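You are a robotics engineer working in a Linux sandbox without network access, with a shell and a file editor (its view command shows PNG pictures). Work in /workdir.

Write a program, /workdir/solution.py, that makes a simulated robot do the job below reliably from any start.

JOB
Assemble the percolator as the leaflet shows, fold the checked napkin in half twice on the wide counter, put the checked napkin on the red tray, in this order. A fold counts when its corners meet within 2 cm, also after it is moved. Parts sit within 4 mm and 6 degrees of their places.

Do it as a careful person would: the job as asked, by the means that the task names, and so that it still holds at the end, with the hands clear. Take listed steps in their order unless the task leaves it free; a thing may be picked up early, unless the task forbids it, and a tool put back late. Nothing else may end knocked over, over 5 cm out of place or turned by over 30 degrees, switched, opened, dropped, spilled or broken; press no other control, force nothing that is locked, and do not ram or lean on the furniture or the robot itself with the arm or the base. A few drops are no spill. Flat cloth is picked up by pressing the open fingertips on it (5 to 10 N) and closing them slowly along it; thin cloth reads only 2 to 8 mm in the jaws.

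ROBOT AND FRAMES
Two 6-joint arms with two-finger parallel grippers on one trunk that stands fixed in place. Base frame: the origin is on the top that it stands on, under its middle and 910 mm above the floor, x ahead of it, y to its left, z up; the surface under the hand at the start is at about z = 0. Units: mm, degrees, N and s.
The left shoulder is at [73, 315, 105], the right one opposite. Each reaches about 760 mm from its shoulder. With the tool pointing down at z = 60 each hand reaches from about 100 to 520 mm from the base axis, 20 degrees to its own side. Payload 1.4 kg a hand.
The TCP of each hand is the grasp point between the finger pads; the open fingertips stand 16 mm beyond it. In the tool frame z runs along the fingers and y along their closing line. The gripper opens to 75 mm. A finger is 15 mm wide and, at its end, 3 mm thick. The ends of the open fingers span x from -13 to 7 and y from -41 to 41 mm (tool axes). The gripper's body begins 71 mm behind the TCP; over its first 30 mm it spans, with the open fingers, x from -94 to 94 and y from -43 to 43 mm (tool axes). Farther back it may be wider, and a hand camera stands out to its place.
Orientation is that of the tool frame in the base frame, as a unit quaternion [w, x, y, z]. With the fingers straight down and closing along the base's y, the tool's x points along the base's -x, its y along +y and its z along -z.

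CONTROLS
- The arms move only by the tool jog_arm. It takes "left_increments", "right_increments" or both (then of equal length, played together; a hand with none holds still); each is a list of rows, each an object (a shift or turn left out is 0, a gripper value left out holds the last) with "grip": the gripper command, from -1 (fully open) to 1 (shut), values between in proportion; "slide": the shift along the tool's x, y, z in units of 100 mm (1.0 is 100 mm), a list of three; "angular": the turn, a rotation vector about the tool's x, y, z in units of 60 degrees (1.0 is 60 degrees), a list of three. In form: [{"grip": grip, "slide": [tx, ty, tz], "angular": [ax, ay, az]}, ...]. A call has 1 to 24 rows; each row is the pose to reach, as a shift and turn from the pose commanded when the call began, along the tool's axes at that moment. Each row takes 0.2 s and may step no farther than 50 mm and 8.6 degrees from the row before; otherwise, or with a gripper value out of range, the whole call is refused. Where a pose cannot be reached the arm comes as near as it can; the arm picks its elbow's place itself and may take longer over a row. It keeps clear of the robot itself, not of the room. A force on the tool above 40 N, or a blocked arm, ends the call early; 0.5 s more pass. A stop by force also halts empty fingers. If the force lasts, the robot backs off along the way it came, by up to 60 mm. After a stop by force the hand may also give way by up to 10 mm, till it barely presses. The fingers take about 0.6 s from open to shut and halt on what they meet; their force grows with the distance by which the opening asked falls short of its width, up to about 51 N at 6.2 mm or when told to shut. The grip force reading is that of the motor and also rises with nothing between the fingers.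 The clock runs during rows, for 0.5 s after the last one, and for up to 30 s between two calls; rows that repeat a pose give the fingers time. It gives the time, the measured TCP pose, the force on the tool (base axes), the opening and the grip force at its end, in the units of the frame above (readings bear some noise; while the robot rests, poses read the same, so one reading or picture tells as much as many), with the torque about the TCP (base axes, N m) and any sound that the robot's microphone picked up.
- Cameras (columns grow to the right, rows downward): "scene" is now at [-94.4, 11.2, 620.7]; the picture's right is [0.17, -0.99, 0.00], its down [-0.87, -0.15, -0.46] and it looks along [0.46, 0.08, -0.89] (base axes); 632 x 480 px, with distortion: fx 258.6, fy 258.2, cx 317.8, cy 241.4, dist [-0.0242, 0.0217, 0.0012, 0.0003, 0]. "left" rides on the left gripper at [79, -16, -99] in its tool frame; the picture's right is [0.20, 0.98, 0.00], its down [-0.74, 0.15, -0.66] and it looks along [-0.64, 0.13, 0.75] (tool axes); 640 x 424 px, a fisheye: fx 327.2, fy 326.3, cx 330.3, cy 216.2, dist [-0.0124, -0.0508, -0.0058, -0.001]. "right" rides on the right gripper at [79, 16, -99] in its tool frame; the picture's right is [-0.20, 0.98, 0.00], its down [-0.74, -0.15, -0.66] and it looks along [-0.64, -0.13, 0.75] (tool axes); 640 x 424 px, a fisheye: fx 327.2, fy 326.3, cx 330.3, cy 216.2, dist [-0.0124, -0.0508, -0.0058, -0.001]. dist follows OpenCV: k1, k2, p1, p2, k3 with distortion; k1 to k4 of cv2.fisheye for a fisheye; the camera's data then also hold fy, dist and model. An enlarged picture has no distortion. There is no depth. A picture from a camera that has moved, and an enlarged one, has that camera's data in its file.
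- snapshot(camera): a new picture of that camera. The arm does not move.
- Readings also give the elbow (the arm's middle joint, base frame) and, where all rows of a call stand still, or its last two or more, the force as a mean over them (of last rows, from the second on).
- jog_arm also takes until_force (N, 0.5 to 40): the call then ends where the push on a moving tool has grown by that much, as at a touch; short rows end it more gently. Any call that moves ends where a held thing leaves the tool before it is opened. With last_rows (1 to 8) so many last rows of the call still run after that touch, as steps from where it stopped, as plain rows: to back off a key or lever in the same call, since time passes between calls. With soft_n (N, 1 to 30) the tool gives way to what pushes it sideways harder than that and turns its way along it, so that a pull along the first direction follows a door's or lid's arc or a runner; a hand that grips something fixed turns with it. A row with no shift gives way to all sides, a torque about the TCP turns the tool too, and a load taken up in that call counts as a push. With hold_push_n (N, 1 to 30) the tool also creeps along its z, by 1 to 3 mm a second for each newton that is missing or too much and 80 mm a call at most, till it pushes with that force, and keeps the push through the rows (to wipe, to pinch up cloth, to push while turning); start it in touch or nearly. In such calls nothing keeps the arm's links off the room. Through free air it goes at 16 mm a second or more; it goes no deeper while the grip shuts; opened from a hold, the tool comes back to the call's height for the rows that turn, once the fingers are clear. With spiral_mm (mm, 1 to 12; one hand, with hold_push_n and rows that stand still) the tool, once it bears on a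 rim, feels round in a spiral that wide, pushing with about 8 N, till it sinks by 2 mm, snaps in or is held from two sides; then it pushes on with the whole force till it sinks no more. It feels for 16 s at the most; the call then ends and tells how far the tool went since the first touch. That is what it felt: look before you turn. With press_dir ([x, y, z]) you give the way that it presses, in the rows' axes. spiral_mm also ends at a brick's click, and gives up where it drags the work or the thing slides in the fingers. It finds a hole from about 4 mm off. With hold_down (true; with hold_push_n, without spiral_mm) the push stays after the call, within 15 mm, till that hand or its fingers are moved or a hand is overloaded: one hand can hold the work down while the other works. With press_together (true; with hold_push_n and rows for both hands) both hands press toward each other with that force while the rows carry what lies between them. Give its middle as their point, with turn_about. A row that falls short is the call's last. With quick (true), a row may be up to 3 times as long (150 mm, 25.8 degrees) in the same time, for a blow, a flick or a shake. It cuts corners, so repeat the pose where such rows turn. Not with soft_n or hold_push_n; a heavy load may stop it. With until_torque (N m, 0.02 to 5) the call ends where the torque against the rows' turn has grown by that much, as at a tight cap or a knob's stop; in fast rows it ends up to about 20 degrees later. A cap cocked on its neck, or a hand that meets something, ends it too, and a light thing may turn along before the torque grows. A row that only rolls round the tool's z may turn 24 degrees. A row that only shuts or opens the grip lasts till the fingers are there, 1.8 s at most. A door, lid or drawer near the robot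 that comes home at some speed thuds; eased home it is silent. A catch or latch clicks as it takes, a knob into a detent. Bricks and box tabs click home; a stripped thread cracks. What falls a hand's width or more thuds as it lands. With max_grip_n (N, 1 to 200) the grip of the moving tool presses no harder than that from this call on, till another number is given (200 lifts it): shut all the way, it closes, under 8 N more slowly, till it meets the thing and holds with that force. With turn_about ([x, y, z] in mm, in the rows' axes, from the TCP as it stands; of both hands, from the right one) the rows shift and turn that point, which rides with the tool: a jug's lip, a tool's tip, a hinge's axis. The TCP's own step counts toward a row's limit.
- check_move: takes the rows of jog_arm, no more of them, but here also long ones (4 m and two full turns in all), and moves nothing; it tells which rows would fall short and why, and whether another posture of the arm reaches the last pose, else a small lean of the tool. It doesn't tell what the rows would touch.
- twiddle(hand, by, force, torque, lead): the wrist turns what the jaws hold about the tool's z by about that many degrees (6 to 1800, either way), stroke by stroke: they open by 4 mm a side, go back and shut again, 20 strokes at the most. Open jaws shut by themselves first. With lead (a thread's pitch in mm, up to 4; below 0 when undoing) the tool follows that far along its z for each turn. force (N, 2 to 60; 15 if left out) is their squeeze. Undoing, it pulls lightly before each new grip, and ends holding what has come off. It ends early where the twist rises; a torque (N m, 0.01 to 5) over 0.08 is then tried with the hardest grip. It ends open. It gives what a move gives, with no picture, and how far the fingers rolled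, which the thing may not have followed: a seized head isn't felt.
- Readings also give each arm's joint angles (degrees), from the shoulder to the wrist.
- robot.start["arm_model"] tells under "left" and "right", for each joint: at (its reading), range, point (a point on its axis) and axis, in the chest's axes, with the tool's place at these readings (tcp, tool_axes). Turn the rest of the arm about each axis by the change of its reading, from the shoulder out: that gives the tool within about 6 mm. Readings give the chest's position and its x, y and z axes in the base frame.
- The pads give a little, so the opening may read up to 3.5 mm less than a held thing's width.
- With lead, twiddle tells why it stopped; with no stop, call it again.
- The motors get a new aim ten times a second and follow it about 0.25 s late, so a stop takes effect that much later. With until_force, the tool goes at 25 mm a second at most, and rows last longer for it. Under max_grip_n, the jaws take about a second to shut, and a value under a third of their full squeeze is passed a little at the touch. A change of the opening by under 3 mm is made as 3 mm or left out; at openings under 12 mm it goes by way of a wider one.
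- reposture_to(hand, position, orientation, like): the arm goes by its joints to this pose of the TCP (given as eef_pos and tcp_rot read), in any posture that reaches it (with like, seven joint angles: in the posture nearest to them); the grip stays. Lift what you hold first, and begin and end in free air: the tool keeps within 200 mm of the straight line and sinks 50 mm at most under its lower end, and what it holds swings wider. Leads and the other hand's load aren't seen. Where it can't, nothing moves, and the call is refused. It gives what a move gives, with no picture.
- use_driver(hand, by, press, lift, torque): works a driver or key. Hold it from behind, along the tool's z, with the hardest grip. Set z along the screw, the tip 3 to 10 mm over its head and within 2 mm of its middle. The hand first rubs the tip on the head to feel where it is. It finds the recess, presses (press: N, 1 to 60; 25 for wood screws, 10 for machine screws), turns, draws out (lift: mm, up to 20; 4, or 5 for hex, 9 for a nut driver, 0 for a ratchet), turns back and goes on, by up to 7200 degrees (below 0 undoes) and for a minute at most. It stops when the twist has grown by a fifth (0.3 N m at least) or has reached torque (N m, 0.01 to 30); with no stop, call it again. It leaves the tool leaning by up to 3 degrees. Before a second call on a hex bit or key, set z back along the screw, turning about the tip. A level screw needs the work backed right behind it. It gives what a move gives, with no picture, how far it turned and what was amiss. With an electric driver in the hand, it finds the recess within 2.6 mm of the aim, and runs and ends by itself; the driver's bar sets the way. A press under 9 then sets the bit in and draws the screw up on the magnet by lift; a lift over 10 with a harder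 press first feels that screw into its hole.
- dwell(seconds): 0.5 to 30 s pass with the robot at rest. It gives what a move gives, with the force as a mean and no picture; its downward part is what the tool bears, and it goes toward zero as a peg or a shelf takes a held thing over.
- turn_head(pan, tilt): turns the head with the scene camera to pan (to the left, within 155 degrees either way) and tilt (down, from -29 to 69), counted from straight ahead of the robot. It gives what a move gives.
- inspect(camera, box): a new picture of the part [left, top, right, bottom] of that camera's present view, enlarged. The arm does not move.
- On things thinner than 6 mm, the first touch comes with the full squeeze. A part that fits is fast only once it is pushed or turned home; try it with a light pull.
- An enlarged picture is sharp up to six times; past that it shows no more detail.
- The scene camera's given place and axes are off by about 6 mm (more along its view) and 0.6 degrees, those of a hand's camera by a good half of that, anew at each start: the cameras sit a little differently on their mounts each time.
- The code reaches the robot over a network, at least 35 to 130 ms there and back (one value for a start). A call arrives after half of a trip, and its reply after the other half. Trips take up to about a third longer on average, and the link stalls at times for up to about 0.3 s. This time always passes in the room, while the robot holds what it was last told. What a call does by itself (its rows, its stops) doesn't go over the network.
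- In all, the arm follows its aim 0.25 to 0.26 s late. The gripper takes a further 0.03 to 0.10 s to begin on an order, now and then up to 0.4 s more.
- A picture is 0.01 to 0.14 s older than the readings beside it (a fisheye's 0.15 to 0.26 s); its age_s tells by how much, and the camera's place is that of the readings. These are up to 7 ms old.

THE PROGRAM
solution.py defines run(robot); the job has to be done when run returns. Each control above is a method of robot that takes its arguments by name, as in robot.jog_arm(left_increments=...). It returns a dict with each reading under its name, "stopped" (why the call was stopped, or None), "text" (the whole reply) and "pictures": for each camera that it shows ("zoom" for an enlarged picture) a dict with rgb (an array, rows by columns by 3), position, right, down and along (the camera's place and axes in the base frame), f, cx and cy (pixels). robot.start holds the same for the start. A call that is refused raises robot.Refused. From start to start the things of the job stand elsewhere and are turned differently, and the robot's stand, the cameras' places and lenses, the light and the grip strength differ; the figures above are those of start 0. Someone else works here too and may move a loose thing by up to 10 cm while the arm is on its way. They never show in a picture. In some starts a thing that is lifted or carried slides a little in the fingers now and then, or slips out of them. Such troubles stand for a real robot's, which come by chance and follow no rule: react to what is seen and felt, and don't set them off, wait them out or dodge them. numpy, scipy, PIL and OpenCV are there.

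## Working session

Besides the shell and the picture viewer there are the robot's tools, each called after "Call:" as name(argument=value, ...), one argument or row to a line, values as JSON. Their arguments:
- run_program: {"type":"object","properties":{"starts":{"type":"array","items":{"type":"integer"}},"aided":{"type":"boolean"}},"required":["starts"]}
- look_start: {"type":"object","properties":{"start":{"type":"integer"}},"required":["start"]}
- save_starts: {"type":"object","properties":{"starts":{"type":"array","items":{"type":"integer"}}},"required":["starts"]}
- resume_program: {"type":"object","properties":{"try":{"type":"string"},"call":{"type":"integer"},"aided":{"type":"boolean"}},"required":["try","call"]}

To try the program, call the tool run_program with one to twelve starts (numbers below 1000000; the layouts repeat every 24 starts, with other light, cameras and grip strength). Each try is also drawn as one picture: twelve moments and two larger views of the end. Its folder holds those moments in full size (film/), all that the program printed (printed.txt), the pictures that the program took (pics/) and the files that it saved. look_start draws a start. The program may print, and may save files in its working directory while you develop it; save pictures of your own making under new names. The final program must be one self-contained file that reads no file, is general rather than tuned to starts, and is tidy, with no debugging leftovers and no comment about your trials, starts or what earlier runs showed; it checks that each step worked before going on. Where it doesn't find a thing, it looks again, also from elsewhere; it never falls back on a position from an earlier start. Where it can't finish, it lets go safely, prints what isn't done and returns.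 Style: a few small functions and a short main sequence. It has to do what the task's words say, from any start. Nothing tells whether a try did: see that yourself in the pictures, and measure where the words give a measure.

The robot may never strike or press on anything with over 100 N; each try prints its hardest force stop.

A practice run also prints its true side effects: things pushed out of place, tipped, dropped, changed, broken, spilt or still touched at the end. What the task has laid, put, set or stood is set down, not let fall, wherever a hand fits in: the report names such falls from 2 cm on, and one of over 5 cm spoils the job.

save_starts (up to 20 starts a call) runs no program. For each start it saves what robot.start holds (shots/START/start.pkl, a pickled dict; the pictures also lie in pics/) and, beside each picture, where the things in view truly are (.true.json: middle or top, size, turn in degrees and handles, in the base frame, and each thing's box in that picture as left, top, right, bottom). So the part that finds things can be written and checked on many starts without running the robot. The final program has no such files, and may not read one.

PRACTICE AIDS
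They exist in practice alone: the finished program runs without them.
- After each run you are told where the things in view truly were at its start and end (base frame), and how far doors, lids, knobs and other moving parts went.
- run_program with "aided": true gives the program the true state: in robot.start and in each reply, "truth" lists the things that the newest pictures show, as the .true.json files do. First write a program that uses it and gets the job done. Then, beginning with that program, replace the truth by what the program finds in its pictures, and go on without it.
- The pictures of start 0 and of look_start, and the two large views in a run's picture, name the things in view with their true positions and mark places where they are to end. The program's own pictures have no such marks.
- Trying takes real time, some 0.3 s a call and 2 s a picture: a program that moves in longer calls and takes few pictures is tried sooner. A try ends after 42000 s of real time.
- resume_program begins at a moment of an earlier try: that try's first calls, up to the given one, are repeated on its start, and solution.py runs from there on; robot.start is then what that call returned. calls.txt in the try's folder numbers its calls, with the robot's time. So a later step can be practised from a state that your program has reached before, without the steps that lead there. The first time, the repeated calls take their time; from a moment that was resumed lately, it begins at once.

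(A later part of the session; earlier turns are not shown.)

View /workdir/pics/m.png

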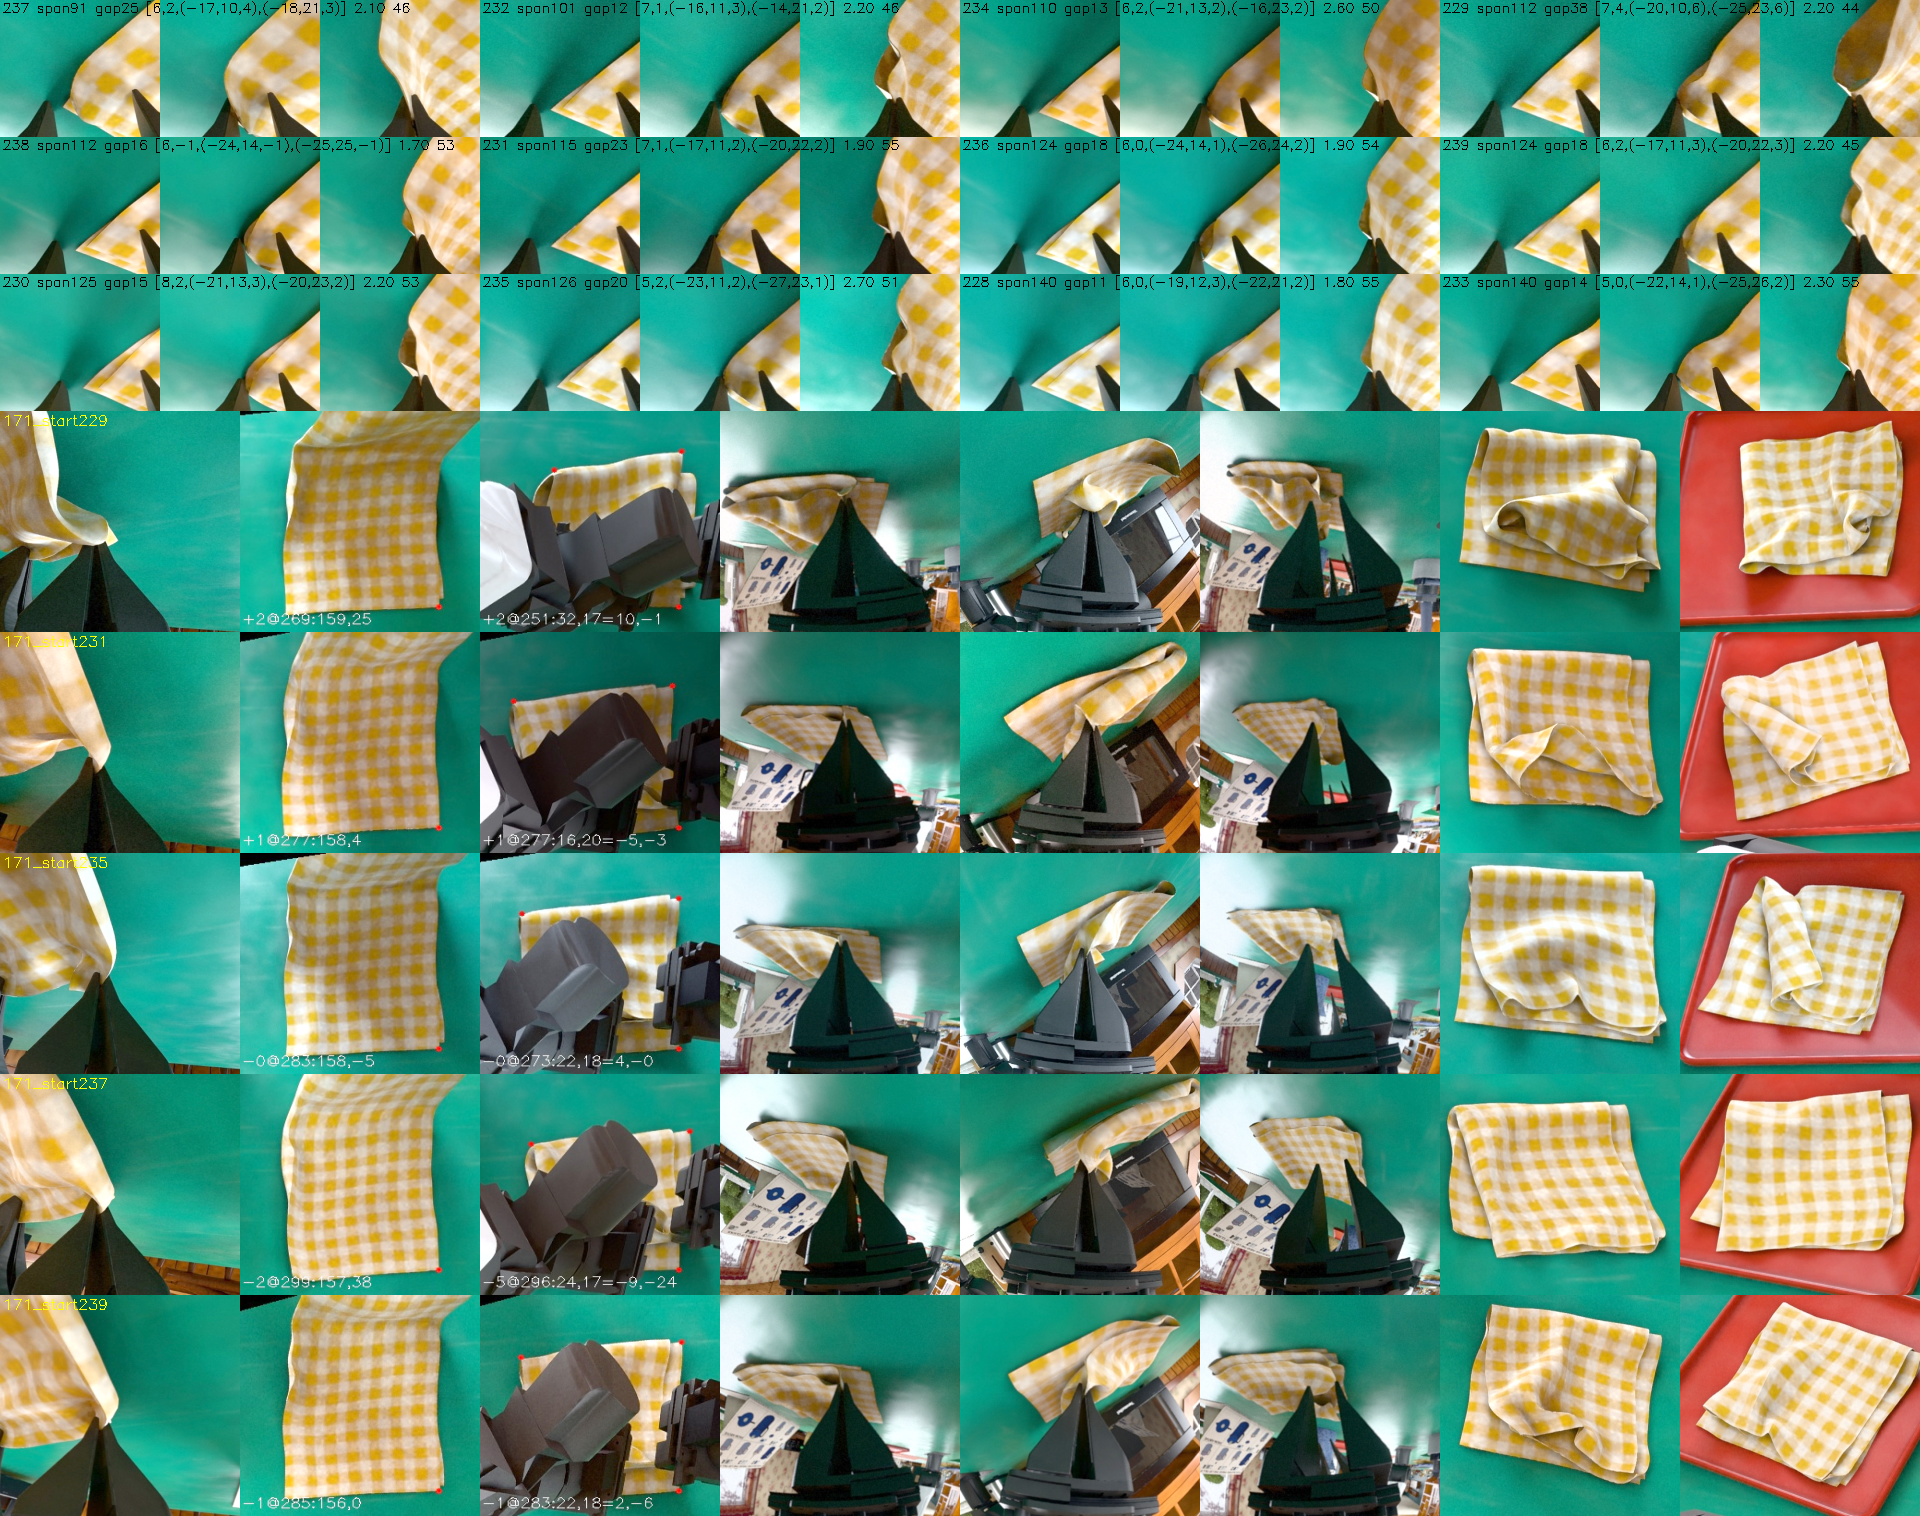

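```bash
cd /workdir && cp -r dev/src dev/src_ctx27a && wc dev/src/* && cat dev/src/f_folding.py
```

```text
  198   773  6361 dev/src/a_geometry.py
  286  1876 15059 dev/src/b_robot.py
  168  1515  9666 dev/src/c_parts.py
  259  1667 13285 dev/src/d_assembly.py
  141  1087  7342 dev/src/e_cloth_vision.py
  501  3551 27748 dev/src/f_folding.py
  150   947  7617 dev/src/g_delivery.py
   22   103  1022 dev/src/z_main.py
 1725 11519 88100 total
# ---------------------------------------------------------------- handling the napkin

PRESS = 9  # the force of the fingertips on the cloth
LEVEL = -1  # the tilt at which both fingers bear about alike once they press
RIDGE = 50  # the opening with which the middle of the napkin is pinched
BEYOND = {'left': 3, 'right': -1}  # how far past the middle that is; the lower layer's corner is to stay uncovered
LANDING = 275  # x of the fingertips when they have laid a fold down
ON_CLOTH = lattice(range(-30, 11, 5), [LEVEL], [0])
IN_AIR = lattice(range(-30, 51, 5), range(-10, 61, 10), [0])
AT_CORNER = {'left': lattice((25, 35), [-8.2], (40, 50)), 'right': lattice((0, 10), [-6.3], [-35])}
BITE, SCRAPE = {'left': 38, 'right': 46}, 10  # the opening and the force with which a corner is scraped up
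ASIDE = {'left': 6, 'right': 0}  # how far left of the corner that begins, as a leaning hand creeps to the right
DRAG = {'left': 3, 'right': 7}  # how far the open hand goes at least before it shuts
LYING = np.array([172, 159])  # how long the lying half looks on its right and left side when the corners will meet
LIFT, INSET = 130, 12  # where the fingertips hold a corner: over the counter while the crease forms, and in from the side
SIDE = 343  # of the open napkin
AMPLE = 22  # room for a hand


def slanted(arm, p, forward, lean, tilt, swing):
    """The pose with the tips at p that closes along `forward` turned by the swing, tilts that way and leans inward."""
    yaw = heading(forward) + swing
    return tilted(tips_at(p, yaw - 90 * arm.sign, lean), towards(yaw), tilt)


def upper_side(T):
    """The way from the lower finger of a tilted hand to the upper one."""
    return T[:3, 1] * np.sign(T[2, 1])


def plan_hands(points, forward, wishes, stances, posts):
    """For both hands, the stances (lean, tilt, skew) nearest to the wished ones that leave them room; and that room."""
    rooms, bodies, costs = [], [], []
    for arm, p in points.items():
        room, body = zip(*(arm.clearance(slanted(arm, p, forward, *stance), posts) for stance in stances))
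        rooms.append(np.array(room))
        bodies.append(np.array(body))
        costs.append(np.sum(((stances - wishes[arm]) / [20, 15, 12]) ** 2, 1) + 0.5 * np.maximum(15 - rooms[-1], 0))
    a, b = bodies[0][:, None, :, None], bodies[1][:, None]
    apart = np.min(norm(a[..., :3] - b[..., :3]) - a[..., 3] - b[..., 3], (2, 3))
    i, j = np.unravel_index(np.argmin(costs[0][:, None] + costs[1] + 0.5 * np.maximum(30 - apart, 0)), apart.shape)
    return dict(zip(points, stances[[i, j]])), min(rooms[0][i], rooms[1][j], apart[i, j])


def roomiest(arm, poses, posts):
    """The room that the hand has in the best of the poses, earlier ones preferred, and the index of that one."""
    best = (-np.inf, 0)
    for i, T in enumerate(poses):
        if best[0] < AMPLE - i:
            best = max(best, (min(arm.clearance(T, posts)[0], AMPLE) - i, i))
    return best


def motion(centre, move, angle):
    """A level motion that turns things about the centre and shifts them."""
    return rigid(about_z(angle), centre + move) @ rigid(p=-centre)


def oblong_room(poses, half, posts):
    """The room between the posts and an oblong with these half sides at the poses (x, y, heading)."""
    room = np.inf
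    for place, radius, _ in posts:
        d = (place[0] - poses[..., 0] + 1j * (place[1] - poses[..., 1])) * np.exp(-1j * np.radians(poses[..., 2]))
        dx, dy = np.abs(d.real) - half[0], np.abs(d.imag) - half[1]
        room = np.minimum(room, np.hypot(np.maximum(dx, 0), np.maximum(dy, 0)) + np.minimum(np.maximum(dx, dy), 0) - radius)
    return room


class Napkin:
    """Where the napkin lies, and the ways of sliding it."""

    def __init__(self, rig):
        self.rig = rig
        self.posts = self.seen = self.rim = self.corners = None

    def look(self, near=None):
        """Find the napkin, on the counter's right part or near a given place."""
        self.seen = overview(self.rig, COUNTER if near is None else plane(near - 200, near + 200, 1, 2))
        self.rim = silhouette(self.seen)
        self.corners = corners_of(self.seen, self.rim)
        self.C = report(self)  # dbg
        if near is not None and norm(self.middle - near) > 70:
            self.look(self.middle)

    def survey(self, near=None):
        """Begin a step with the hands clear, and with a new look at the napkin and at what stands round it."""
        self.rig.withdraw()
        self.look(near)
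        self.posts, self.rig.on_cloth = obstacles(self.rig), True

    @property
    def folds(self):
        """How often the napkin is folded, by its size."""
        errors = np.abs(np.sort(self.sides) - SIDE / np.array([[1, 1], [2, 1], [2, 2]])).max(1)
        if errors.min() > 55:
            raise Trouble('the napkin does not lie flat and square')
        return errors.argmin()

    @property
    def middle(self):
        return self.corners.mean(0)

    @property
    def forward(self):
        near_left, near_right, far_right, far_left = self.corners
        return unit(far_left - near_left + far_right - near_right)

    @property
    def sides(self):
        """The napkin's lengths away from the robot and across."""
        edges = norm(self.corners - np.roll(self.corners, 1, 0))
        return np.array([edges[::2].mean(), edges[1::2].mean()])

    @property
    def barriers(self):
        """The posts that the lying napkin can run into."""
        bases = [(arm.base + [0, y, 0], 50 - abs(y) / 4, 0) for arm in self.rig.arms for y in (-65, 0, 65)]
        return self.posts[:1] + self.posts[-3:] + bases

    def edge(self, p, way):
        """The point where the napkin ends, going that way from p."""
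        offsets = self.rim - p
        reach = offsets[np.abs(offsets @ np.cross(way, UP)) < 25] @ way
        return p + way * np.median(reach[reach > 0])

    def check(self, arms, sigma):
        if not all(calibrate(arm, self.seen, sigma) for arm in arms):
            raise Trouble('the napkin is not where it was seen')

    def approach(self, arm, p, yaws, motions, width, force):
        """Press the open fingers on the cloth at p, in the pose that leaves the hand most room during the motions."""
        rig, poses = self.rig, [tips_at(p, yaw, lean) for yaw in yaws for lean in (0, -15, 15, -30, 30)]
        rooms = [min(arm.clearance(M @ T, self.posts)[0] for M in [np.eye(4), rigid(p=UP * 30), *motions]) for T in poses]
        best = np.argmax(np.minimum(rooms, 20) - [60 * T[2, 2] - 0.02 * arm.solve(T)[1] for T in poses])
        say('  approach', arm.side, p[:2], yaws[best // 5], best % 5, rooms[best])  # dbg
        if rooms[best] < -10:
            raise Trouble('there is no room for the hand')
        rig.go({arm: arm.swing(arm.raised(poses[best], 210))}, width=width)
        rig.go({arm: arm.raised(poses[best], 110)})
        self.check([arm], 3)
        rig.go({arm: arm.raised(poses[best], 55)}, step=25)
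        rig.settle({arm: shift(poses[best], UP * 22)}, 2, step=25)
        rig.touch(arm, p[2] + 1, force, 10)

    def slide(self, arm, p, motions, yaws=np.arange(0, 360, 15)):
        """Press on the cloth at p and take it through the motions; its layers keep their places on each other."""
        self.approach(arm, p, yaws, motions[::-3], 75, PRESS)
        arm.log = []  # dbg
        first = arm.pose
        for M in [*motions, motions[-1]]:
            self.rig.level([arm], PRESS)
            step = motion(arm.tip, (apply(M @ first, TIP) - arm.tip) * FLAT, np.degrees(gap(arm.pose, M @ first)[5]))
            self.rig.go({arm: step @ arm.pose}, 12, 5, hold_push_n=PRESS, press_dir=downward(arm), hold_down=True)
        say('  slid', (gap(first, arm.pose) * [1, 1, 1, 57, 57, 57])[[0, 1, 5]].round(), len(arm.log))  # dbg
        self.rig.go({arm: shift(arm.pose, UP * 45)}, step=15)
        self.rig.rise(arm, 200)

    def arrange(self, half, hands, places, cost):
        """Slide the napkin to a place (x, y, heading) of low cost where each hand has room in one of its poses on it."""
        def worth(place):
            T = rigid(about_z(place[2]), place * FLAT)
            room = min(oblong_room(place, half, self.barriers) + 20, AMPLE)
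            for arm, poses in hands.items():
                room = min(room, roomiest(arm, T @ poses, self.posts)[0]) if room > -20 else room
            return room - cost(place)

        goal = max(places, key=worth)
        for margin in (8, 12, 16, 24, 32):
            length, width = self.sides
            now = at_height(self.middle, heading(self.forward) + 90 * (length < 0.75 * width))
            say('arr', *now.round().astype(int), round(worth(now)), '>', *goal.astype(int), round(worth(goal)))  # dbg
            if worth(now) > worth(goal) - margin:
                return
            change = goal - now + UP * 5 * np.clip((goal - now)[2] / 3, -1, 1)
            motions = [motion(self.middle, step * FLAT, step[2]) for step in np.linspace(0, change, int(norm(change) / 11) + 3)[1:]]
            self.slide(self.rig.right, self.middle, motions, now[2] + (np.arange(0, 360, 30) if half[0] == half[1] else np.array([90, 270, 290])))
            self.look()
        raise Trouble('the napkin does not slide to where there is room')


class Folding:
    """Folds the napkin by pinching it up along its middle with both hands and laying it down doubled."""

    def __init__(self, napkin):
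        self.rig, self.napkin = napkin.rig, napkin

    def grips(self):
        """The points near the middle of the left and right edge at which the hands pinch."""
        napkin = self.napkin
        near_left, near_right, far_right, far_left = napkin.corners
        across = unit(2 * unit(near_left - near_right + far_left - far_right) + np.cross(UP, napkin.forward))
        return {arm: napkin.edge(napkin.middle + napkin.forward * BEYOND[arm.side], across * arm.sign) - across * arm.sign * 16 for arm in self.rig.arms}

    def route(self, grips, forward, stances, steps):
        """The hands' poses at each step (ahead, height, tilt) from the grip points, each planned from the one before."""
        paths = {arm: [] for arm in grips}
        for ahead, height, tilts in steps:
            points = {arm: p + forward * ahead + UP * height for arm, p in grips.items()}
            wishes = {arm: (stances[arm][0], tilt, 0) for arm, tilt in zip(grips, np.broadcast_to(tilts, 2))}
            stances, room = plan_hands(points, forward, wishes, IN_AIR, self.napkin.posts)
            if room < 8: say('  tight', ahead, height, *stances.values(), room)  # dbg
            for arm in grips:
                paths[arm].append(slanted(arm, points[arm], forward, *stances[arm]))
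        return paths

    def descend(self, grips, stances):
        """Bring the open hands just over the grip points, checking on the way that they see the napkin where it was."""
        rig, forward = self.rig, self.napkin.forward
        paths = self.route(grips, forward, stances, [(0, 80, 0), (0, 130, 0), (0, 240, 30)])
        low = {arm: slanted(arm, grips[arm], forward, *stances[arm]) for arm in grips}
        rig.go({arm: arm.swing(path[2]) for arm, path in paths.items()}, width=75)
        rig.go({arm: path[1] for arm, path in paths.items()})
        for arm in grips:
            if not arm.mount.any():
                arm.find_mount()
        self.napkin.check(grips, 0.5)
        rig.go({arm: [paths[arm][0], shift(low[arm], UP * 30)] for arm in grips}, step=25, width=RIDGE)
        self.napkin.check(grips, 0.5)
        rig.settle({arm: shift(T, UP * 10) for arm, T in low.items()}, 1.2, step=25)

    def pinch(self):
        """Press the fingertips on the cloth, gather a ridge between them, shut them on it, and raise it."""
        rig, arms = self.rig, self.rig.arms
        span, parted = rig.left.tip - rig.right.tip, 0
        gathered(self.napkin, 0)  # dbg
        for arm in arms:
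            arm.log = []  # dbg
            rig.touch(arm, 0, PRESS, 8, hold_down=True)
        for width in (RIDGE - 10, RIDGE - 20):
            rig.level(arms, PRESS)
            gathered(self.napkin, 1)  # dbg
            crept = np.clip(norm(span) - norm(rig.left.tip - rig.right.tip), 0, 10)  # the soft wrists give as they press
            parted += crept
            apart = {arm: inv(arm.pose) @ shift(arm.pose, unit(span) * arm.sign * crept) for arm in arms}
            rig.jog({arm: [jog_row(apart[arm], width + more) for more in (10, 5, 0, 0)] for arm in arms},
                    hold_push_n=PRESS, press_dir=downward(*arms), hold_down=True)
        gathered(self.napkin, 1)  # dbg
        for arm in arms:
            rig.push(arm, 1, 10)
        while not rig.jog(dict.fromkeys(arms, [jog_row(np.eye(4), 0)] * 3)):
            pass
        gathered(self.napkin, 1); say('pinch', *[arm.width for arm in arms])  # dbg
        rig.go({arm: shift(arm.pose, UP * 45 + unit(span) * arm.sign * (3 - parted)) for arm in arms}, step=15)
        gathered(self.napkin, 2)  # dbg
        if min(arm.width for arm in arms) < 1:
            raise Trouble('the fingers catch no cloth')

    def touch_down(self):
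        """Feel for the lying cloth, as the hands' heights are not known well where they lay it down."""
        for arm in self.rig.arms:
            self.rig.touch(arm, 3, 2, 6)

    def let_go(self, forward, stances):
        """Raise the upper fingers of the tilted hands off the cloth, and draw the lower ones out from under it."""
        rig = self.rig
        opened = {arm: shift(arm.pose, 18 * upper_side(arm.pose)) for arm in rig.arms}
        rig.go(opened, step=8, width=38)
        close(rig.right, 'e')  # dbg
        clear = {arm: apply(T, TIP) - 25 * unit(T[:3, 2] * FLAT) for arm, T in opened.items()}
        rig.go(self.route(clear, forward, stances, [(0, 10, 45), (-10, 30, 45), (20, 145, 45)]), step=15)

    def landing(self):
        """The place between the pot and the microwave where a fold is laid down."""
        pot, (wall, radius, _) = self.napkin.posts[0][0], self.napkin.posts[-1]
        return np.array([LANDING, min((pot[1] - 44 + wall[1] + radius) / 2, -150), 0])

    def first_fold(self):
        """Pinch the napkin up along its middle till both halves hang, and lay it down doubled."""
        rig, napkin, hang = self.rig, self.napkin, SIDE / 2 - 10
        now = at_height(napkin.middle, heading(napkin.forward))
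        hands = {arm: [slanted(arm, about_z(-now[2]) @ (p - napkin.middle), towards(0), lean, LEVEL, 0) for lean in (-10, 0, -25, 10)]
                 for arm, p in self.grips().items()}
        napkin.arrange((175, 175), hands, now + lattice(range(-150, 1, 15), range(-120, 61, 15), [0]),
                       lambda place: 0.06 * norm(place - now))
        keep(rig)  # dbg
        grips, forward = self.grips(), napkin.forward
        stances, room = plan_hands(grips, forward, dict.fromkeys(grips, (0, LEVEL, 0)), ON_CLOTH, napkin.posts)
        say('stances', *stances.values(), room)  # dbg
        self.descend(grips, stances)
        self.pinch()
        grips = {arm: p + np.cross(UP, forward) * arm.sign * 4 for arm, p in grips.items()}
        rig.go(self.route(grips, forward, stances, [(0, 70, 0), (0, 110, 10), (0, hang + 20, 30)]), step=15)
        half = norm(np.subtract(*grips.values())) / 2
        ends = {arm: self.landing() + [0, arm.sign * half, 0] for arm in grips}
        steps = [(hang + 45, hang + 20, 40), (hang + 25, hang, 40), (hang - 20, hang - 20, 40), (hang - 60, hang - 52, 40), (10, 20, 45), (0, 13, 45)]
        paths = self.route(ends, towards(0), stances, steps)
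        rig.go({arm: path[0] for arm, path in paths.items()}, step=15)
        rig.go({arm: path[1:] for arm, path in paths.items()}, step=15)
        self.touch_down()
        rig.settle({arm: shift(path[-1], [0, -4 * arm.sign, 0]) for arm, path in paths.items()}, 2.5, step=10)
        self.let_go(towards(0), stances)

    def second_fold(self):
        """Turn the doubled napkin lengthwise, take its far corners, draw it out a little, and lay them on the near ones."""
        rig, napkin, arms = self.rig, self.napkin, self.rig.arms[::-1]
        hands = {arm: [slanted(arm, [160, arm.sign * 75, 0], towards(0), *stance) for stance in AT_CORNER[arm.side]] for arm in arms}
        napkin.arrange((175, 88), hands, lattice((280, 295, 310), range(-260, -110, 10), (0, 8, 16, 24)),
                       lambda place: norm((place - self.landing() - [20, 25, 0]) * [0.3, 0.05, 0.4]))
        keep(rig)  # dbg
        grips = {arm: Corner(napkin, arm, corner).take() for arm, corner in zip(arms, napkin.corners[2:])}
        rel(napkin, 'held', rig.right.tip, rig.left.tip); keep(rig, 'held', napkin.corners, napkin.C, napkin.posts, FIRST, list(grips.values()))  # dbg
        Flip(self, grips).run()

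    def fold(self, number):
        """Make the first or the second fold, unless it is there already, and check it."""
        self.napkin.survey()
        if self.napkin.folds < number:
            (self.first_fold, self.second_fold)[self.napkin.folds]()
            self.napkin.look()
        if self.napkin.folds < number:
            raise Trouble('the fold has not formed')


class Flip:
    """Turns the far half over by its held corners. Where the crease forms decides whether the corners meet."""

    def __init__(self, folding, grips):
        self.folding, self.rig, self.grips = folding, folding.rig, grips
        self.forward, self.stances = folding.napkin.forward, dict.fromkeys(grips, (30, 0, 0))
        self.corner = folding.napkin.corners[1] + self.forward * 130  # the loose corner of the lying half
        self.span = self.skew = None  # between the hands, and of their line to the lying half
        self.slack = np.array([-2.0, 3.0])  # by how much the right and the left hand keep inside the usual arc

    def look(self, within):
        """Follow the lying half by its near corners, and tell where the crease's ends are if they show."""
        middle = self.corner + about_z(45) @ self.forward * 120
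        view = self.rig.scene(middle[0] + np.array([-150, 130]), middle[1] + np.array([-150, 150]))
        seen = layers(view, plane(middle - 180, middle + 180, 1, 1))
        rim, ways = silhouette(seen, 0.03), [about_z(angle) @ self.forward for angle in (-145, 135, -40, 40)]
        corner, other, *crease = (p if stands_free(seen, p := outermost(rim, way), way) else p * np.nan for way in ways)
        if norm(corner - self.corner) < within:
            self.corner = corner
        if abs(norm(other - corner) - 165) < 12:
            self.forward = towards(heading(other - corner) - 93)
        warp(self, view, crease, self.excess(crease))  # dbg
        return crease

    def excess(self, crease):
        """How much too long the lying half is on the right and on the left; a hidden end is taken to be like the other."""
        sides = crease - self.corner
        excess = sides @ (unit(sides[0]) if np.isfinite(sides).all() else self.forward) - LYING
        known = np.abs(excess) < 45
        return np.where(known, excess, excess[known].sum())

    def follow(self, within):
        """Look, and keep to the line on which the cloth trails, as a pull to the side would turn the lying half."""
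        self.look(within)
        offset = self.rig.right.tip - self.corner
        self.skew = offset @ np.cross(UP, self.forward) / (offset @ self.forward) - INSET / 135
        return offset @ self.forward

    def lead(self, steps):
        """Take the held corners through the steps (ahead of the lying corner, height, tilt)."""
        left, paths = np.cross(UP, self.forward), {arm: [] for arm in self.grips}
        for step in steps:
            inward = unit(self.forward * (SIDE / 2 - step[0]) - UP * (step[1] - 15))
            ends = self.corner + left * (INSET + self.skew * step[0]) + [0 * UP, left * self.span + UP * 8] + np.outer(self.slack, inward)
            for arm, path in self.folding.route(dict(zip(paths, ends)), self.forward, self.stances, [step]).items():
                paths[arm] += path
        self.rig.go(paths, step=12)
        self.rig.settle({arm: path[-1] for arm, path in paths.items()}, 3, step=12)

    def taut_span(self):
        """Part the hands till the cloth between them tugs at the resting one."""
        left, right = self.rig.arms
        way = unit(left.tip - right.tip)
        for step in range(14):
            rest = right.tip
            self.rig.go({left: shift(left.pose, way * 5)})
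            LOG.append(f'{(left.tip - right.tip) @ way:.0f}' + f'+{(right.tip - rest) @ way:.1f}' * int(abs((right.tip - rest) @ way) > 0.25))  # dbg
            if step and (right.tip - rest) @ way > 0.7:
                break
        return norm(left.tip - right.tip)

    def draw_out(self):
        """Drag the napkin forward by its raised end, and tell how far the hands are then ahead of the other end."""
        closer = {arm: p - np.cross(UP, self.forward) * (arm.sign * 6 + 14) for arm, p in self.grips.items()}
        self.rig.go(self.folding.route(closer, self.forward, self.stances, [(5, 60, 20), (30, 100, 30), (75, LIFT - 4, 40)]), step=12)
        self.span = self.taut_span() - 11
        say('span', *LOG[:1], *LOG[-3:]); LOG.clear()  # dbg
        return np.clip(self.follow(100), 225, 255)

    def turn_over(self):
        self.lead([(160, LIFT, 30)])
        self.follow(50)
        self.lead([(113, 99, 30), (73, 65, 40)])
        with suppress(Trouble):
            self.corner = corner_seen(self.rig.right, self.corner, about_z(-145) @ self.forward, 25)
        self.lead([(39, 34, 40), (17, 15, (20, 40))])
        return self.excess(self.look(25))

    def let_go(self):
        """One hand after the other opens a little and combs its corner out."""
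        rig = self.rig
        for arm in rig.arms:
            rig.go({arm: shift(arm.pose, 9 * upper_side(arm.pose))}, step=4, width=20)
            points = {other: other.tip + np.cross(UP, self.forward) * other.sign * 28 for other in rig.arms}
            rig.go({arm: self.folding.route(points, self.forward, self.stances, [(-35, 0, 30), (-38, 35, 30)])[arm]}, step=10)
            where(rig, self.forward, 'p', arm)  # dbg
        rig.go(self.folding.route({arm: arm.tip for arm in rig.arms}, self.forward, self.stances, [(30, 120, 45)]), step=15)

    def run(self):
        ahead = self.draw_out()
        for attempt in range(3):
            excess = self.turn_over()
            if attempt == 2 or max(abs(excess[0]), abs(excess[1] - excess[0]) / 2) < 16:
                break
            self.lead([(75, 65, 30), (160, LIFT - 10, 30)])
            self.slack = self.slack - np.clip(excess * 0.3, -6, 6)
            self.lead([(230, LIFT - 10, 30), (ahead + 10 + self.slack[0], LIFT, 40)])
        self.lead([(16, 15, 40)])
        rig = self.rig; hand(rig.right, 'd'); hand(rig.left, 'd'); say('lay', *LOG); rel(self.folding.napkin, 'down', rig.right.tip); keep(rig, 'down', self.forward)  # dbg
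        self.let_go()


class Corner:
    """A far corner of the doubled napkin, and the hand that takes it."""

    def __init__(self, napkin, arm, place):
        self.rig, self.napkin, self.arm, self.place = napkin.rig, napkin, arm, place
        self.bite, stances = BITE[arm.side], AT_CORNER[arm.side]
        room, best = roomiest(arm, [slanted(arm, place - napkin.forward * 12, napkin.forward, *stance) for stance in stances], napkin.posts)
        if room < 0:
            raise Trouble('there is no room for the hand')
        self.stance = stances[best]
        self.out = about_z(self.stance[2]) @ napkin.forward

    def pose(self, distance, z):
        """The hand's pose at the height z, with the open outer finger that far beyond the corner."""
        p = self.place + self.out * (distance - self.bite / 2) + np.cross(UP, self.out) * ASIDE[self.arm.side]
        return self.arm.raised(slanted(self.arm, p, self.napkin.forward, *self.stance), z)

    @property
    def slope(self):
        """The tilt that the hand really has; it nears zero as the inner finger comes down on the cloth."""
        closing = self.arm.pose[:3, 1]
        return np.degrees(np.arcsin(closing[2] * np.sign(closing @ self.out)))

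    def locate(self):
        """Find the counter's height and the corner's place from close by."""
        rig, arm = self.rig, self.arm
        above = self.pose(15, 45)
        rig.go({arm: shift(above, -15 * above[:3, 0] * FLAT)}, step=10, width=self.bite)
        self.place = corner_seen(arm, self.place, self.out, 50)
        rig.settle({arm: self.pose(15, 18)}, 3, step=15)
        rig.touch(arm, 0, 4, 8)
        with suppress(Trouble):
            self.place = corner_seen(arm, self.place, self.out, 40)
        if rig.robot.truth and arm is rig.right: FIRST.setdefault('map', (self.place - nap(rig)[0][0]) * FLAT)  # dbg
        rig.go({arm: shift(arm.pose, UP * 25)}, step=10)
        return self.place

    def drag(self, distances, widths):
        arm = self.arm
        rows = [jog_row(inv(arm.pose) @ shift(arm.pose, -self.out * d), width) for d, width in zip(distances, widths)]
        self.rig.jog({arm: rows}, hold_push_n=SCRAPE, press_dir=downward(arm), hold_down=True)

    def scrape(self):
        """Sweep the corner into the jaws. The soft wrist, bent by the drag, keeps the outer finger under both layers."""
        rig, arm = self.rig, self.arm
        rig.settle({arm: self.pose(5, 8)}, step=10)
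        rig.push(arm, SCRAPE, 6, hold_down=True)
        start = arm.tip
        self.log = [round((start - self.place) @ self.out + self.bite / 2), round((start - self.place) @ np.cross(UP, self.out))]; note = lambda: self.log.append((round(10 * self.slope), round((start - arm.tip) @ self.out), round((arm.tip - self.place) @ np.cross(UP, self.out))))  # dbg
        for _ in range(10):
            if (start - arm.tip) @ self.out < (DRAG[arm.side] if self.slope > -3.7 else 14):
                self.drag((3, 6, 9), [None] * 3)
        note(); close(arm, 'a' if arm is rig.right else 'A')  # dbg
        self.drag(np.arange(1, 7) * 1.5, self.bite - np.arange(1, 7) * 4)
        note(); close(arm, 'b' if arm is rig.right else 'B')  # dbg
        rig.jaws(arm, 0, 0)

    def is_held(self):
        """Lift the corner and look whether a layer has stayed behind."""
        rig, arm = self.rig, self.arm
        rig.go({arm: shift(arm.pose, UP * 35 + self.out * 20)}, step=10)
        rig.go({arm: self.pose(-35, 50)}, step=10)
        rim = silhouette(layers(arm.look(), plane(self.place - 90, self.place + 90, 1, 1)), 0.05)
        cleared = (self.place - outermost(rim, self.out)) @ self.out
        say('scrape', arm.side[0], str(self.log).replace(' ', ''), arm.width, round(cleared), ints(in_tool(self.napkin)) * (arm is rig.right)); close(arm, 'c' if arm is rig.right else 'C')  # dbg
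        return arm.width > 0.5 and cleared > (20 if arm is rig.left else 32)

    def take(self):
        """Get hold of the corner with all its layers, lean the hand out of the other's way, and tell where it is."""
        rig, arm = self.rig, self.arm
        rig.go({arm: arm.swing(self.pose(15, 220))}, width=self.bite)
        rig.go({arm: self.pose(15, 120)})
        calibrate(arm, self.napkin.seen, 2)
        home = self.locate()
        for _ in range(5):
            self.scrape()
            if self.is_held():
                self.place, self.stance = home, (30, 0, self.stance[2] / 2)
                rig.go({arm: self.pose(self.bite / 2 - 40, 20)}, step=10)
                return home - self.out * 40
            rig.go({arm: self.pose(-11, 8)}, step=8)
            self.stance = self.stance * [1, 0, 1] + [0, max(self.stance[1], -6.5), 0]
            self.locate()
        raise Trouble('the fingers do not catch the corner')
```

```bash
cd /workdir && cat dev/src/g_delivery.py dev/src/z_main.py && cat dev/build.py
```

```text
# ---------------------------------------------------------------- the way to the tray

HALF = 90  # half the side of the twice folded napkin
TOW = 108  # from its middle to where it is towed
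POSES = np.stack(np.meshgrid(np.arange(100, 500, 10), np.arange(-300, 300, 10), np.arange(-30, 140, 6), indexing='ij'), -1)
STEPS = lattice(*[(-1, 0, 1)] * 3).astype(int)


def tightness(room):
    return 1 + (np.maximum(25 - room, 0) / 8) ** 2


def towed(poses, goal, share):
    """Where the napkin gets to from these poses (x, y, heading) on that share of a straight tow by its closed corner."""
    diagonal = np.exp(1j * np.radians(poses[..., 2] + 45))
    grip = poses[..., 0] + 1j * poses[..., 1] + TOW * diagonal
    way = np.exp(1j * np.angle(complex(*goal[:2]) - grip))
    length = share * (np.abs(complex(*goal[:2]) - grip) + TOW)
    skew = np.angle(diagonal / way)
    turn = 2 * np.arctan(np.tan(skew / 2) * np.exp(-length / 145)) - skew
    middle = grip + way * length - TOW * diagonal * np.exp(1j * turn)
    return np.stack([middle.real, middle.imag, poses[..., 2] + np.degrees(turn)], -1)


def tow_cost(poses, tray, posts, base):
    """How bad it is to tow the napkin from these poses on to the tray."""
    path = np.array([towed(poses, tray[:3, 3], share) for share in np.linspace(0, 1, 10)])
    change, cramped = path[-1] - poses, 0
    for angle in np.radians([poses[..., 2] + 30, poses[..., 2] + 60]):
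        finger = poses * FLAT + 115 * np.stack([np.cos(angle), np.sin(angle), 0 * angle], -1)
        cramped += np.maximum(185 - norm(finger - base), 0) + np.maximum(22 - off_tray(tray, finger), 0)
    effort = np.mean(tightness(oblong_room(path, (HALF, HALF), posts) + 10), 0)
    return effort * norm(change * FLAT) / 5 + (change[..., 2] / 8) ** 2 + (change[..., 2] / 18) ** 4 + 5 * cramped


def plan_lane(pose, tray, posts, base):
    """The poses (x, y, heading) through which the napkin slides to where it is best towed on to the tray."""
    square = lattice(*[np.linspace(-TRAY_HALF, TRAY_HALF, 9)] * 2, [0])
    rim = [(p, -10, 0) for p in apply(tray, square[np.abs(square).max(1) == TRAY_HALF])]
    costs, stop = tightness(oblong_room(POSES, (HALF, HALF), posts + rim)), tow_cost(POSES, tray, posts, base)
    to_go, lengths = stop, 0.5 * norm(STEPS)
    for _ in range(90):
        to_go = np.minimum(stop, costs + grey_erosion(to_go, structure=-lengths.reshape(3, 3, 3), mode='nearest'))
    index, path = np.unravel_index(norm(POSES - pose).argmin(), stop.shape), [pose]
    while to_go[index] < stop[index] - 4 * (len(path) == 1):
        options = np.clip(index + STEPS, 0, np.array(stop.shape) - 1)
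        index = tuple(options[np.argmin(to_go[tuple(options.T)] + lengths)])
        path.append(POSES[index])
    return uniform_filter1d(np.array(path + path[-1:] * 2, float), 5, axis=0, mode='nearest') if path[1:] else []


class Delivery:
    """Takes the folded napkin to the tray. It stays lying all the way, as its layers would slip if it hung."""

    def __init__(self, napkin):
        self.rig, self.napkin = napkin.rig, napkin
        self.heading, self.tray = 0, None  # the way that the second crease faces

    def follow(self, path):
        """Find the napkin after a move through these poses, and which of its sides is the second crease."""
        poses = np.array([self.pose, *path])[::-1]
        self.napkin.look(poses[0] * FLAT)
        distances = norm(poses * FLAT - self.napkin.middle)
        expected = poses[np.argmax(distances < distances.min() + 30), 2]
        self.heading = expected + (heading(self.napkin.forward) - expected + 45) % 90 - 45

    @property
    def pose(self):
        return at_height(self.napkin.middle, self.heading)

    @property
    def tip(self):
        """The place of the closed corner, which stands about 10 mm high."""
        shown, eye = outermost(self.napkin.rim, towards(self.heading + 45)), self.rig.lens.eye
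        return shown + (eye - shown) * FLAT * 10 / eye[2]

    def motions(self, poses):
        """The motions that take the napkin from where it lies to these poses (x, y, heading)."""
        return [motion(self.napkin.middle, change * FLAT, change[2]) for change in poses - self.pose]

    def stage(self):
        """Slide the napkin round the pot, till it lies before the tray."""
        rig, napkin = self.rig, self.napkin
        posts = napkin.barriers
        for _ in range(10):
            pose = self.pose
            path = plan_lane(pose, self.tray, posts, rig.left.base)
            if len(path) < 5:
                return
            arm = rig.right if pose[1] < -120 else rig.left
            reach = np.maximum(norm((path - pose) * FLAT) / 170, (path[:, 1] + 170) / 100 * (arm is rig.right))
            path = path[np.maximum.accumulate(reach) < 1]
            say('lane', pose.round(), path[-1].round(), oblong_room(path, (HALF, HALF), posts).min())  # dbg
            napkin.slide(arm, napkin.middle, self.motions(path))
            self.follow(path)
        raise Trouble('the napkin does not get to the tray')

    def tow(self):
        """Squeeze the tip of the closed corner, where all layers hang together, and draw the napkin over the tray's rim."""
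        rig, napkin, arm, way = self.rig, self.napkin, self.rig.left, towards(self.heading + 45)
        tip = at_height(self.tip, TRAY_FLOOR * (off_tray(self.tray, self.tip) < 0))
        path = [towed(self.pose, self.tray[:3, 3], share) for share in np.linspace(0.1, 1, 10)]
        motions = self.motions(path)
        keep(rig)  # dbg
        napkin.approach(arm, tip - way * 13, heading(way) + np.array([0, 180]), [shift(M, UP * 30) for M in motions[::3]], 54, 3)
        close(arm, 'g')  # dbg
        with suppress(Trouble):
            rows = [jog_row(np.eye(4), width) for width in range(52, 12, -4)]
            rig.jog({arm: rows}, hold_push_n=1, press_dir=downward(arm))
        rig.jaws(arm, 0, 0, 0)
        say('squeezed', arm.width); close(arm, 'g')  # dbg
        if arm.width < 1:
            raise Trouble('the fingers catch no cloth')
        held = arm.pose
        rig.go({arm: shift(held, UP * 40)}, step=10)
        rig.go({arm: [arm.raised(M @ held, 32) for M in motions]}, step=8)
        rig.go({arm: arm.raised(motions[-1] @ held, TRAY_FLOOR + 8)}, step=8)
        close(arm, 'g')  # dbg
        rig.jaws(arm, 20, 40, 54)
        rig.rise(arm, 200)
        self.follow(path)

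    def tidy(self):
        """Slide the napkin clear of the tray's rim."""
        napkin = self.napkin
        for _ in range(3):
            say('tidy', off_tray(self.tray, napkin.rim).max())  # dbg
            if off_tray(self.tray, napkin.rim).max() < -9:
                return
            goal = at_height(self.tray[:3, 3], self.heading + (heading(self.tray[:3, 0]) - self.heading + 45) % 90 - 45)
            path = np.linspace(self.pose, goal, 6)[1:]
            napkin.slide(self.rig.left, at_height(napkin.middle, TRAY_FLOOR), self.motions(path))
            self.follow(path)

    def run(self):
        napkin = self.napkin
        napkin.survey(napkin.middle)
        self.follow([])
        pic(napkin, 'z'); keep(self.rig)  # dbg
        self.tray = find_tray(self.rig.scene((110, 620), (90, 640), (0, 20)))
        if off_tray(self.tray, self.tip) > -35 and off_tray(self.tray, napkin.middle) > 0:
            self.stage()
        if off_tray(self.tray, napkin.middle) > -60:
            self.tow()
        self.tidy()
        pic(napkin, 'y')  # dbg
        if napkin.folds < 2 or off_tray(self.tray, napkin.rim).max() > 0:
            raise Trouble('the napkin does not lie folded on the tray')


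# ---------------------------------------------------------------- the job

def run(robot):
    rig = Rig(robot)
    rig = resume(robot) if robot.start['t'] > 1 else Rig(Log(robot))  # dbg
    assembly, napkin = Assembly(rig), Napkin(rig)
    folding, delivery = Folding(napkin), Delivery(napkin)
    steps = [('assemble the percolator', assembly.run),
             ('fold the napkin', lambda: attempt(folding.fold, 1, tries=4)),
             ('fold it again', lambda: attempt(folding.fold, 2, tries=4)),
             ('put it on the tray', lambda: attempt(delivery.run, tries=5))]
    steps = steps[robot.start['t'] > 1:]  # dbg
    try:
        while steps:
            steps[0][1]()
            steps.pop(0)
    except Trouble as trouble:
        QUIET[0] = 0; say('FAILED', trouble, *LOG)  # dbg
        print(f'Stopping, as {trouble}. Not done: {", ".join(name for name, _ in steps)}.')
        for way_out in (assembly.put_back, rig.withdraw, rig.park):
            with suppress(Trouble):
                way_out()
import sys,glob,re
final='--final' in sys.argv; extra=[a for a in sys.argv[1:] if a.endswith('.py')]
files=sorted(glob.glob('/workdir/dev/src/[a-y]_*.py'))+([] if final else ['/workdir/dev/m_lib.py'])+(extra or ['/workdir/dev/src/z_main.py'])
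s=''.join(open(f).read() for f in files)
if final: s=''.join(l for l in s.splitlines(True) if not l.rstrip().endswith('# dbg'))
open('/workdir/solution.py','w').write(s); compile(s,'solution.py','exec'); print(len(s.splitlines()),'lines')

import dis,builtins,types
g={}; exec(compile(s,'solution.py','exec'),g)
def walk(c):
    for i in dis.get_instructions(c):
        if i.opname=='LOAD_GLOBAL' and i.argval not in g and not hasattr(builtins,i.argval): print('UNDEFINED',i.argval,c.co_name); globals()['bad']=1
    for k in c.co_consts:
        if isinstance(k,types.CodeType): walk(k)
bad=0; walk(compile(s,'solution.py','exec')); sys.exit(bad)
```

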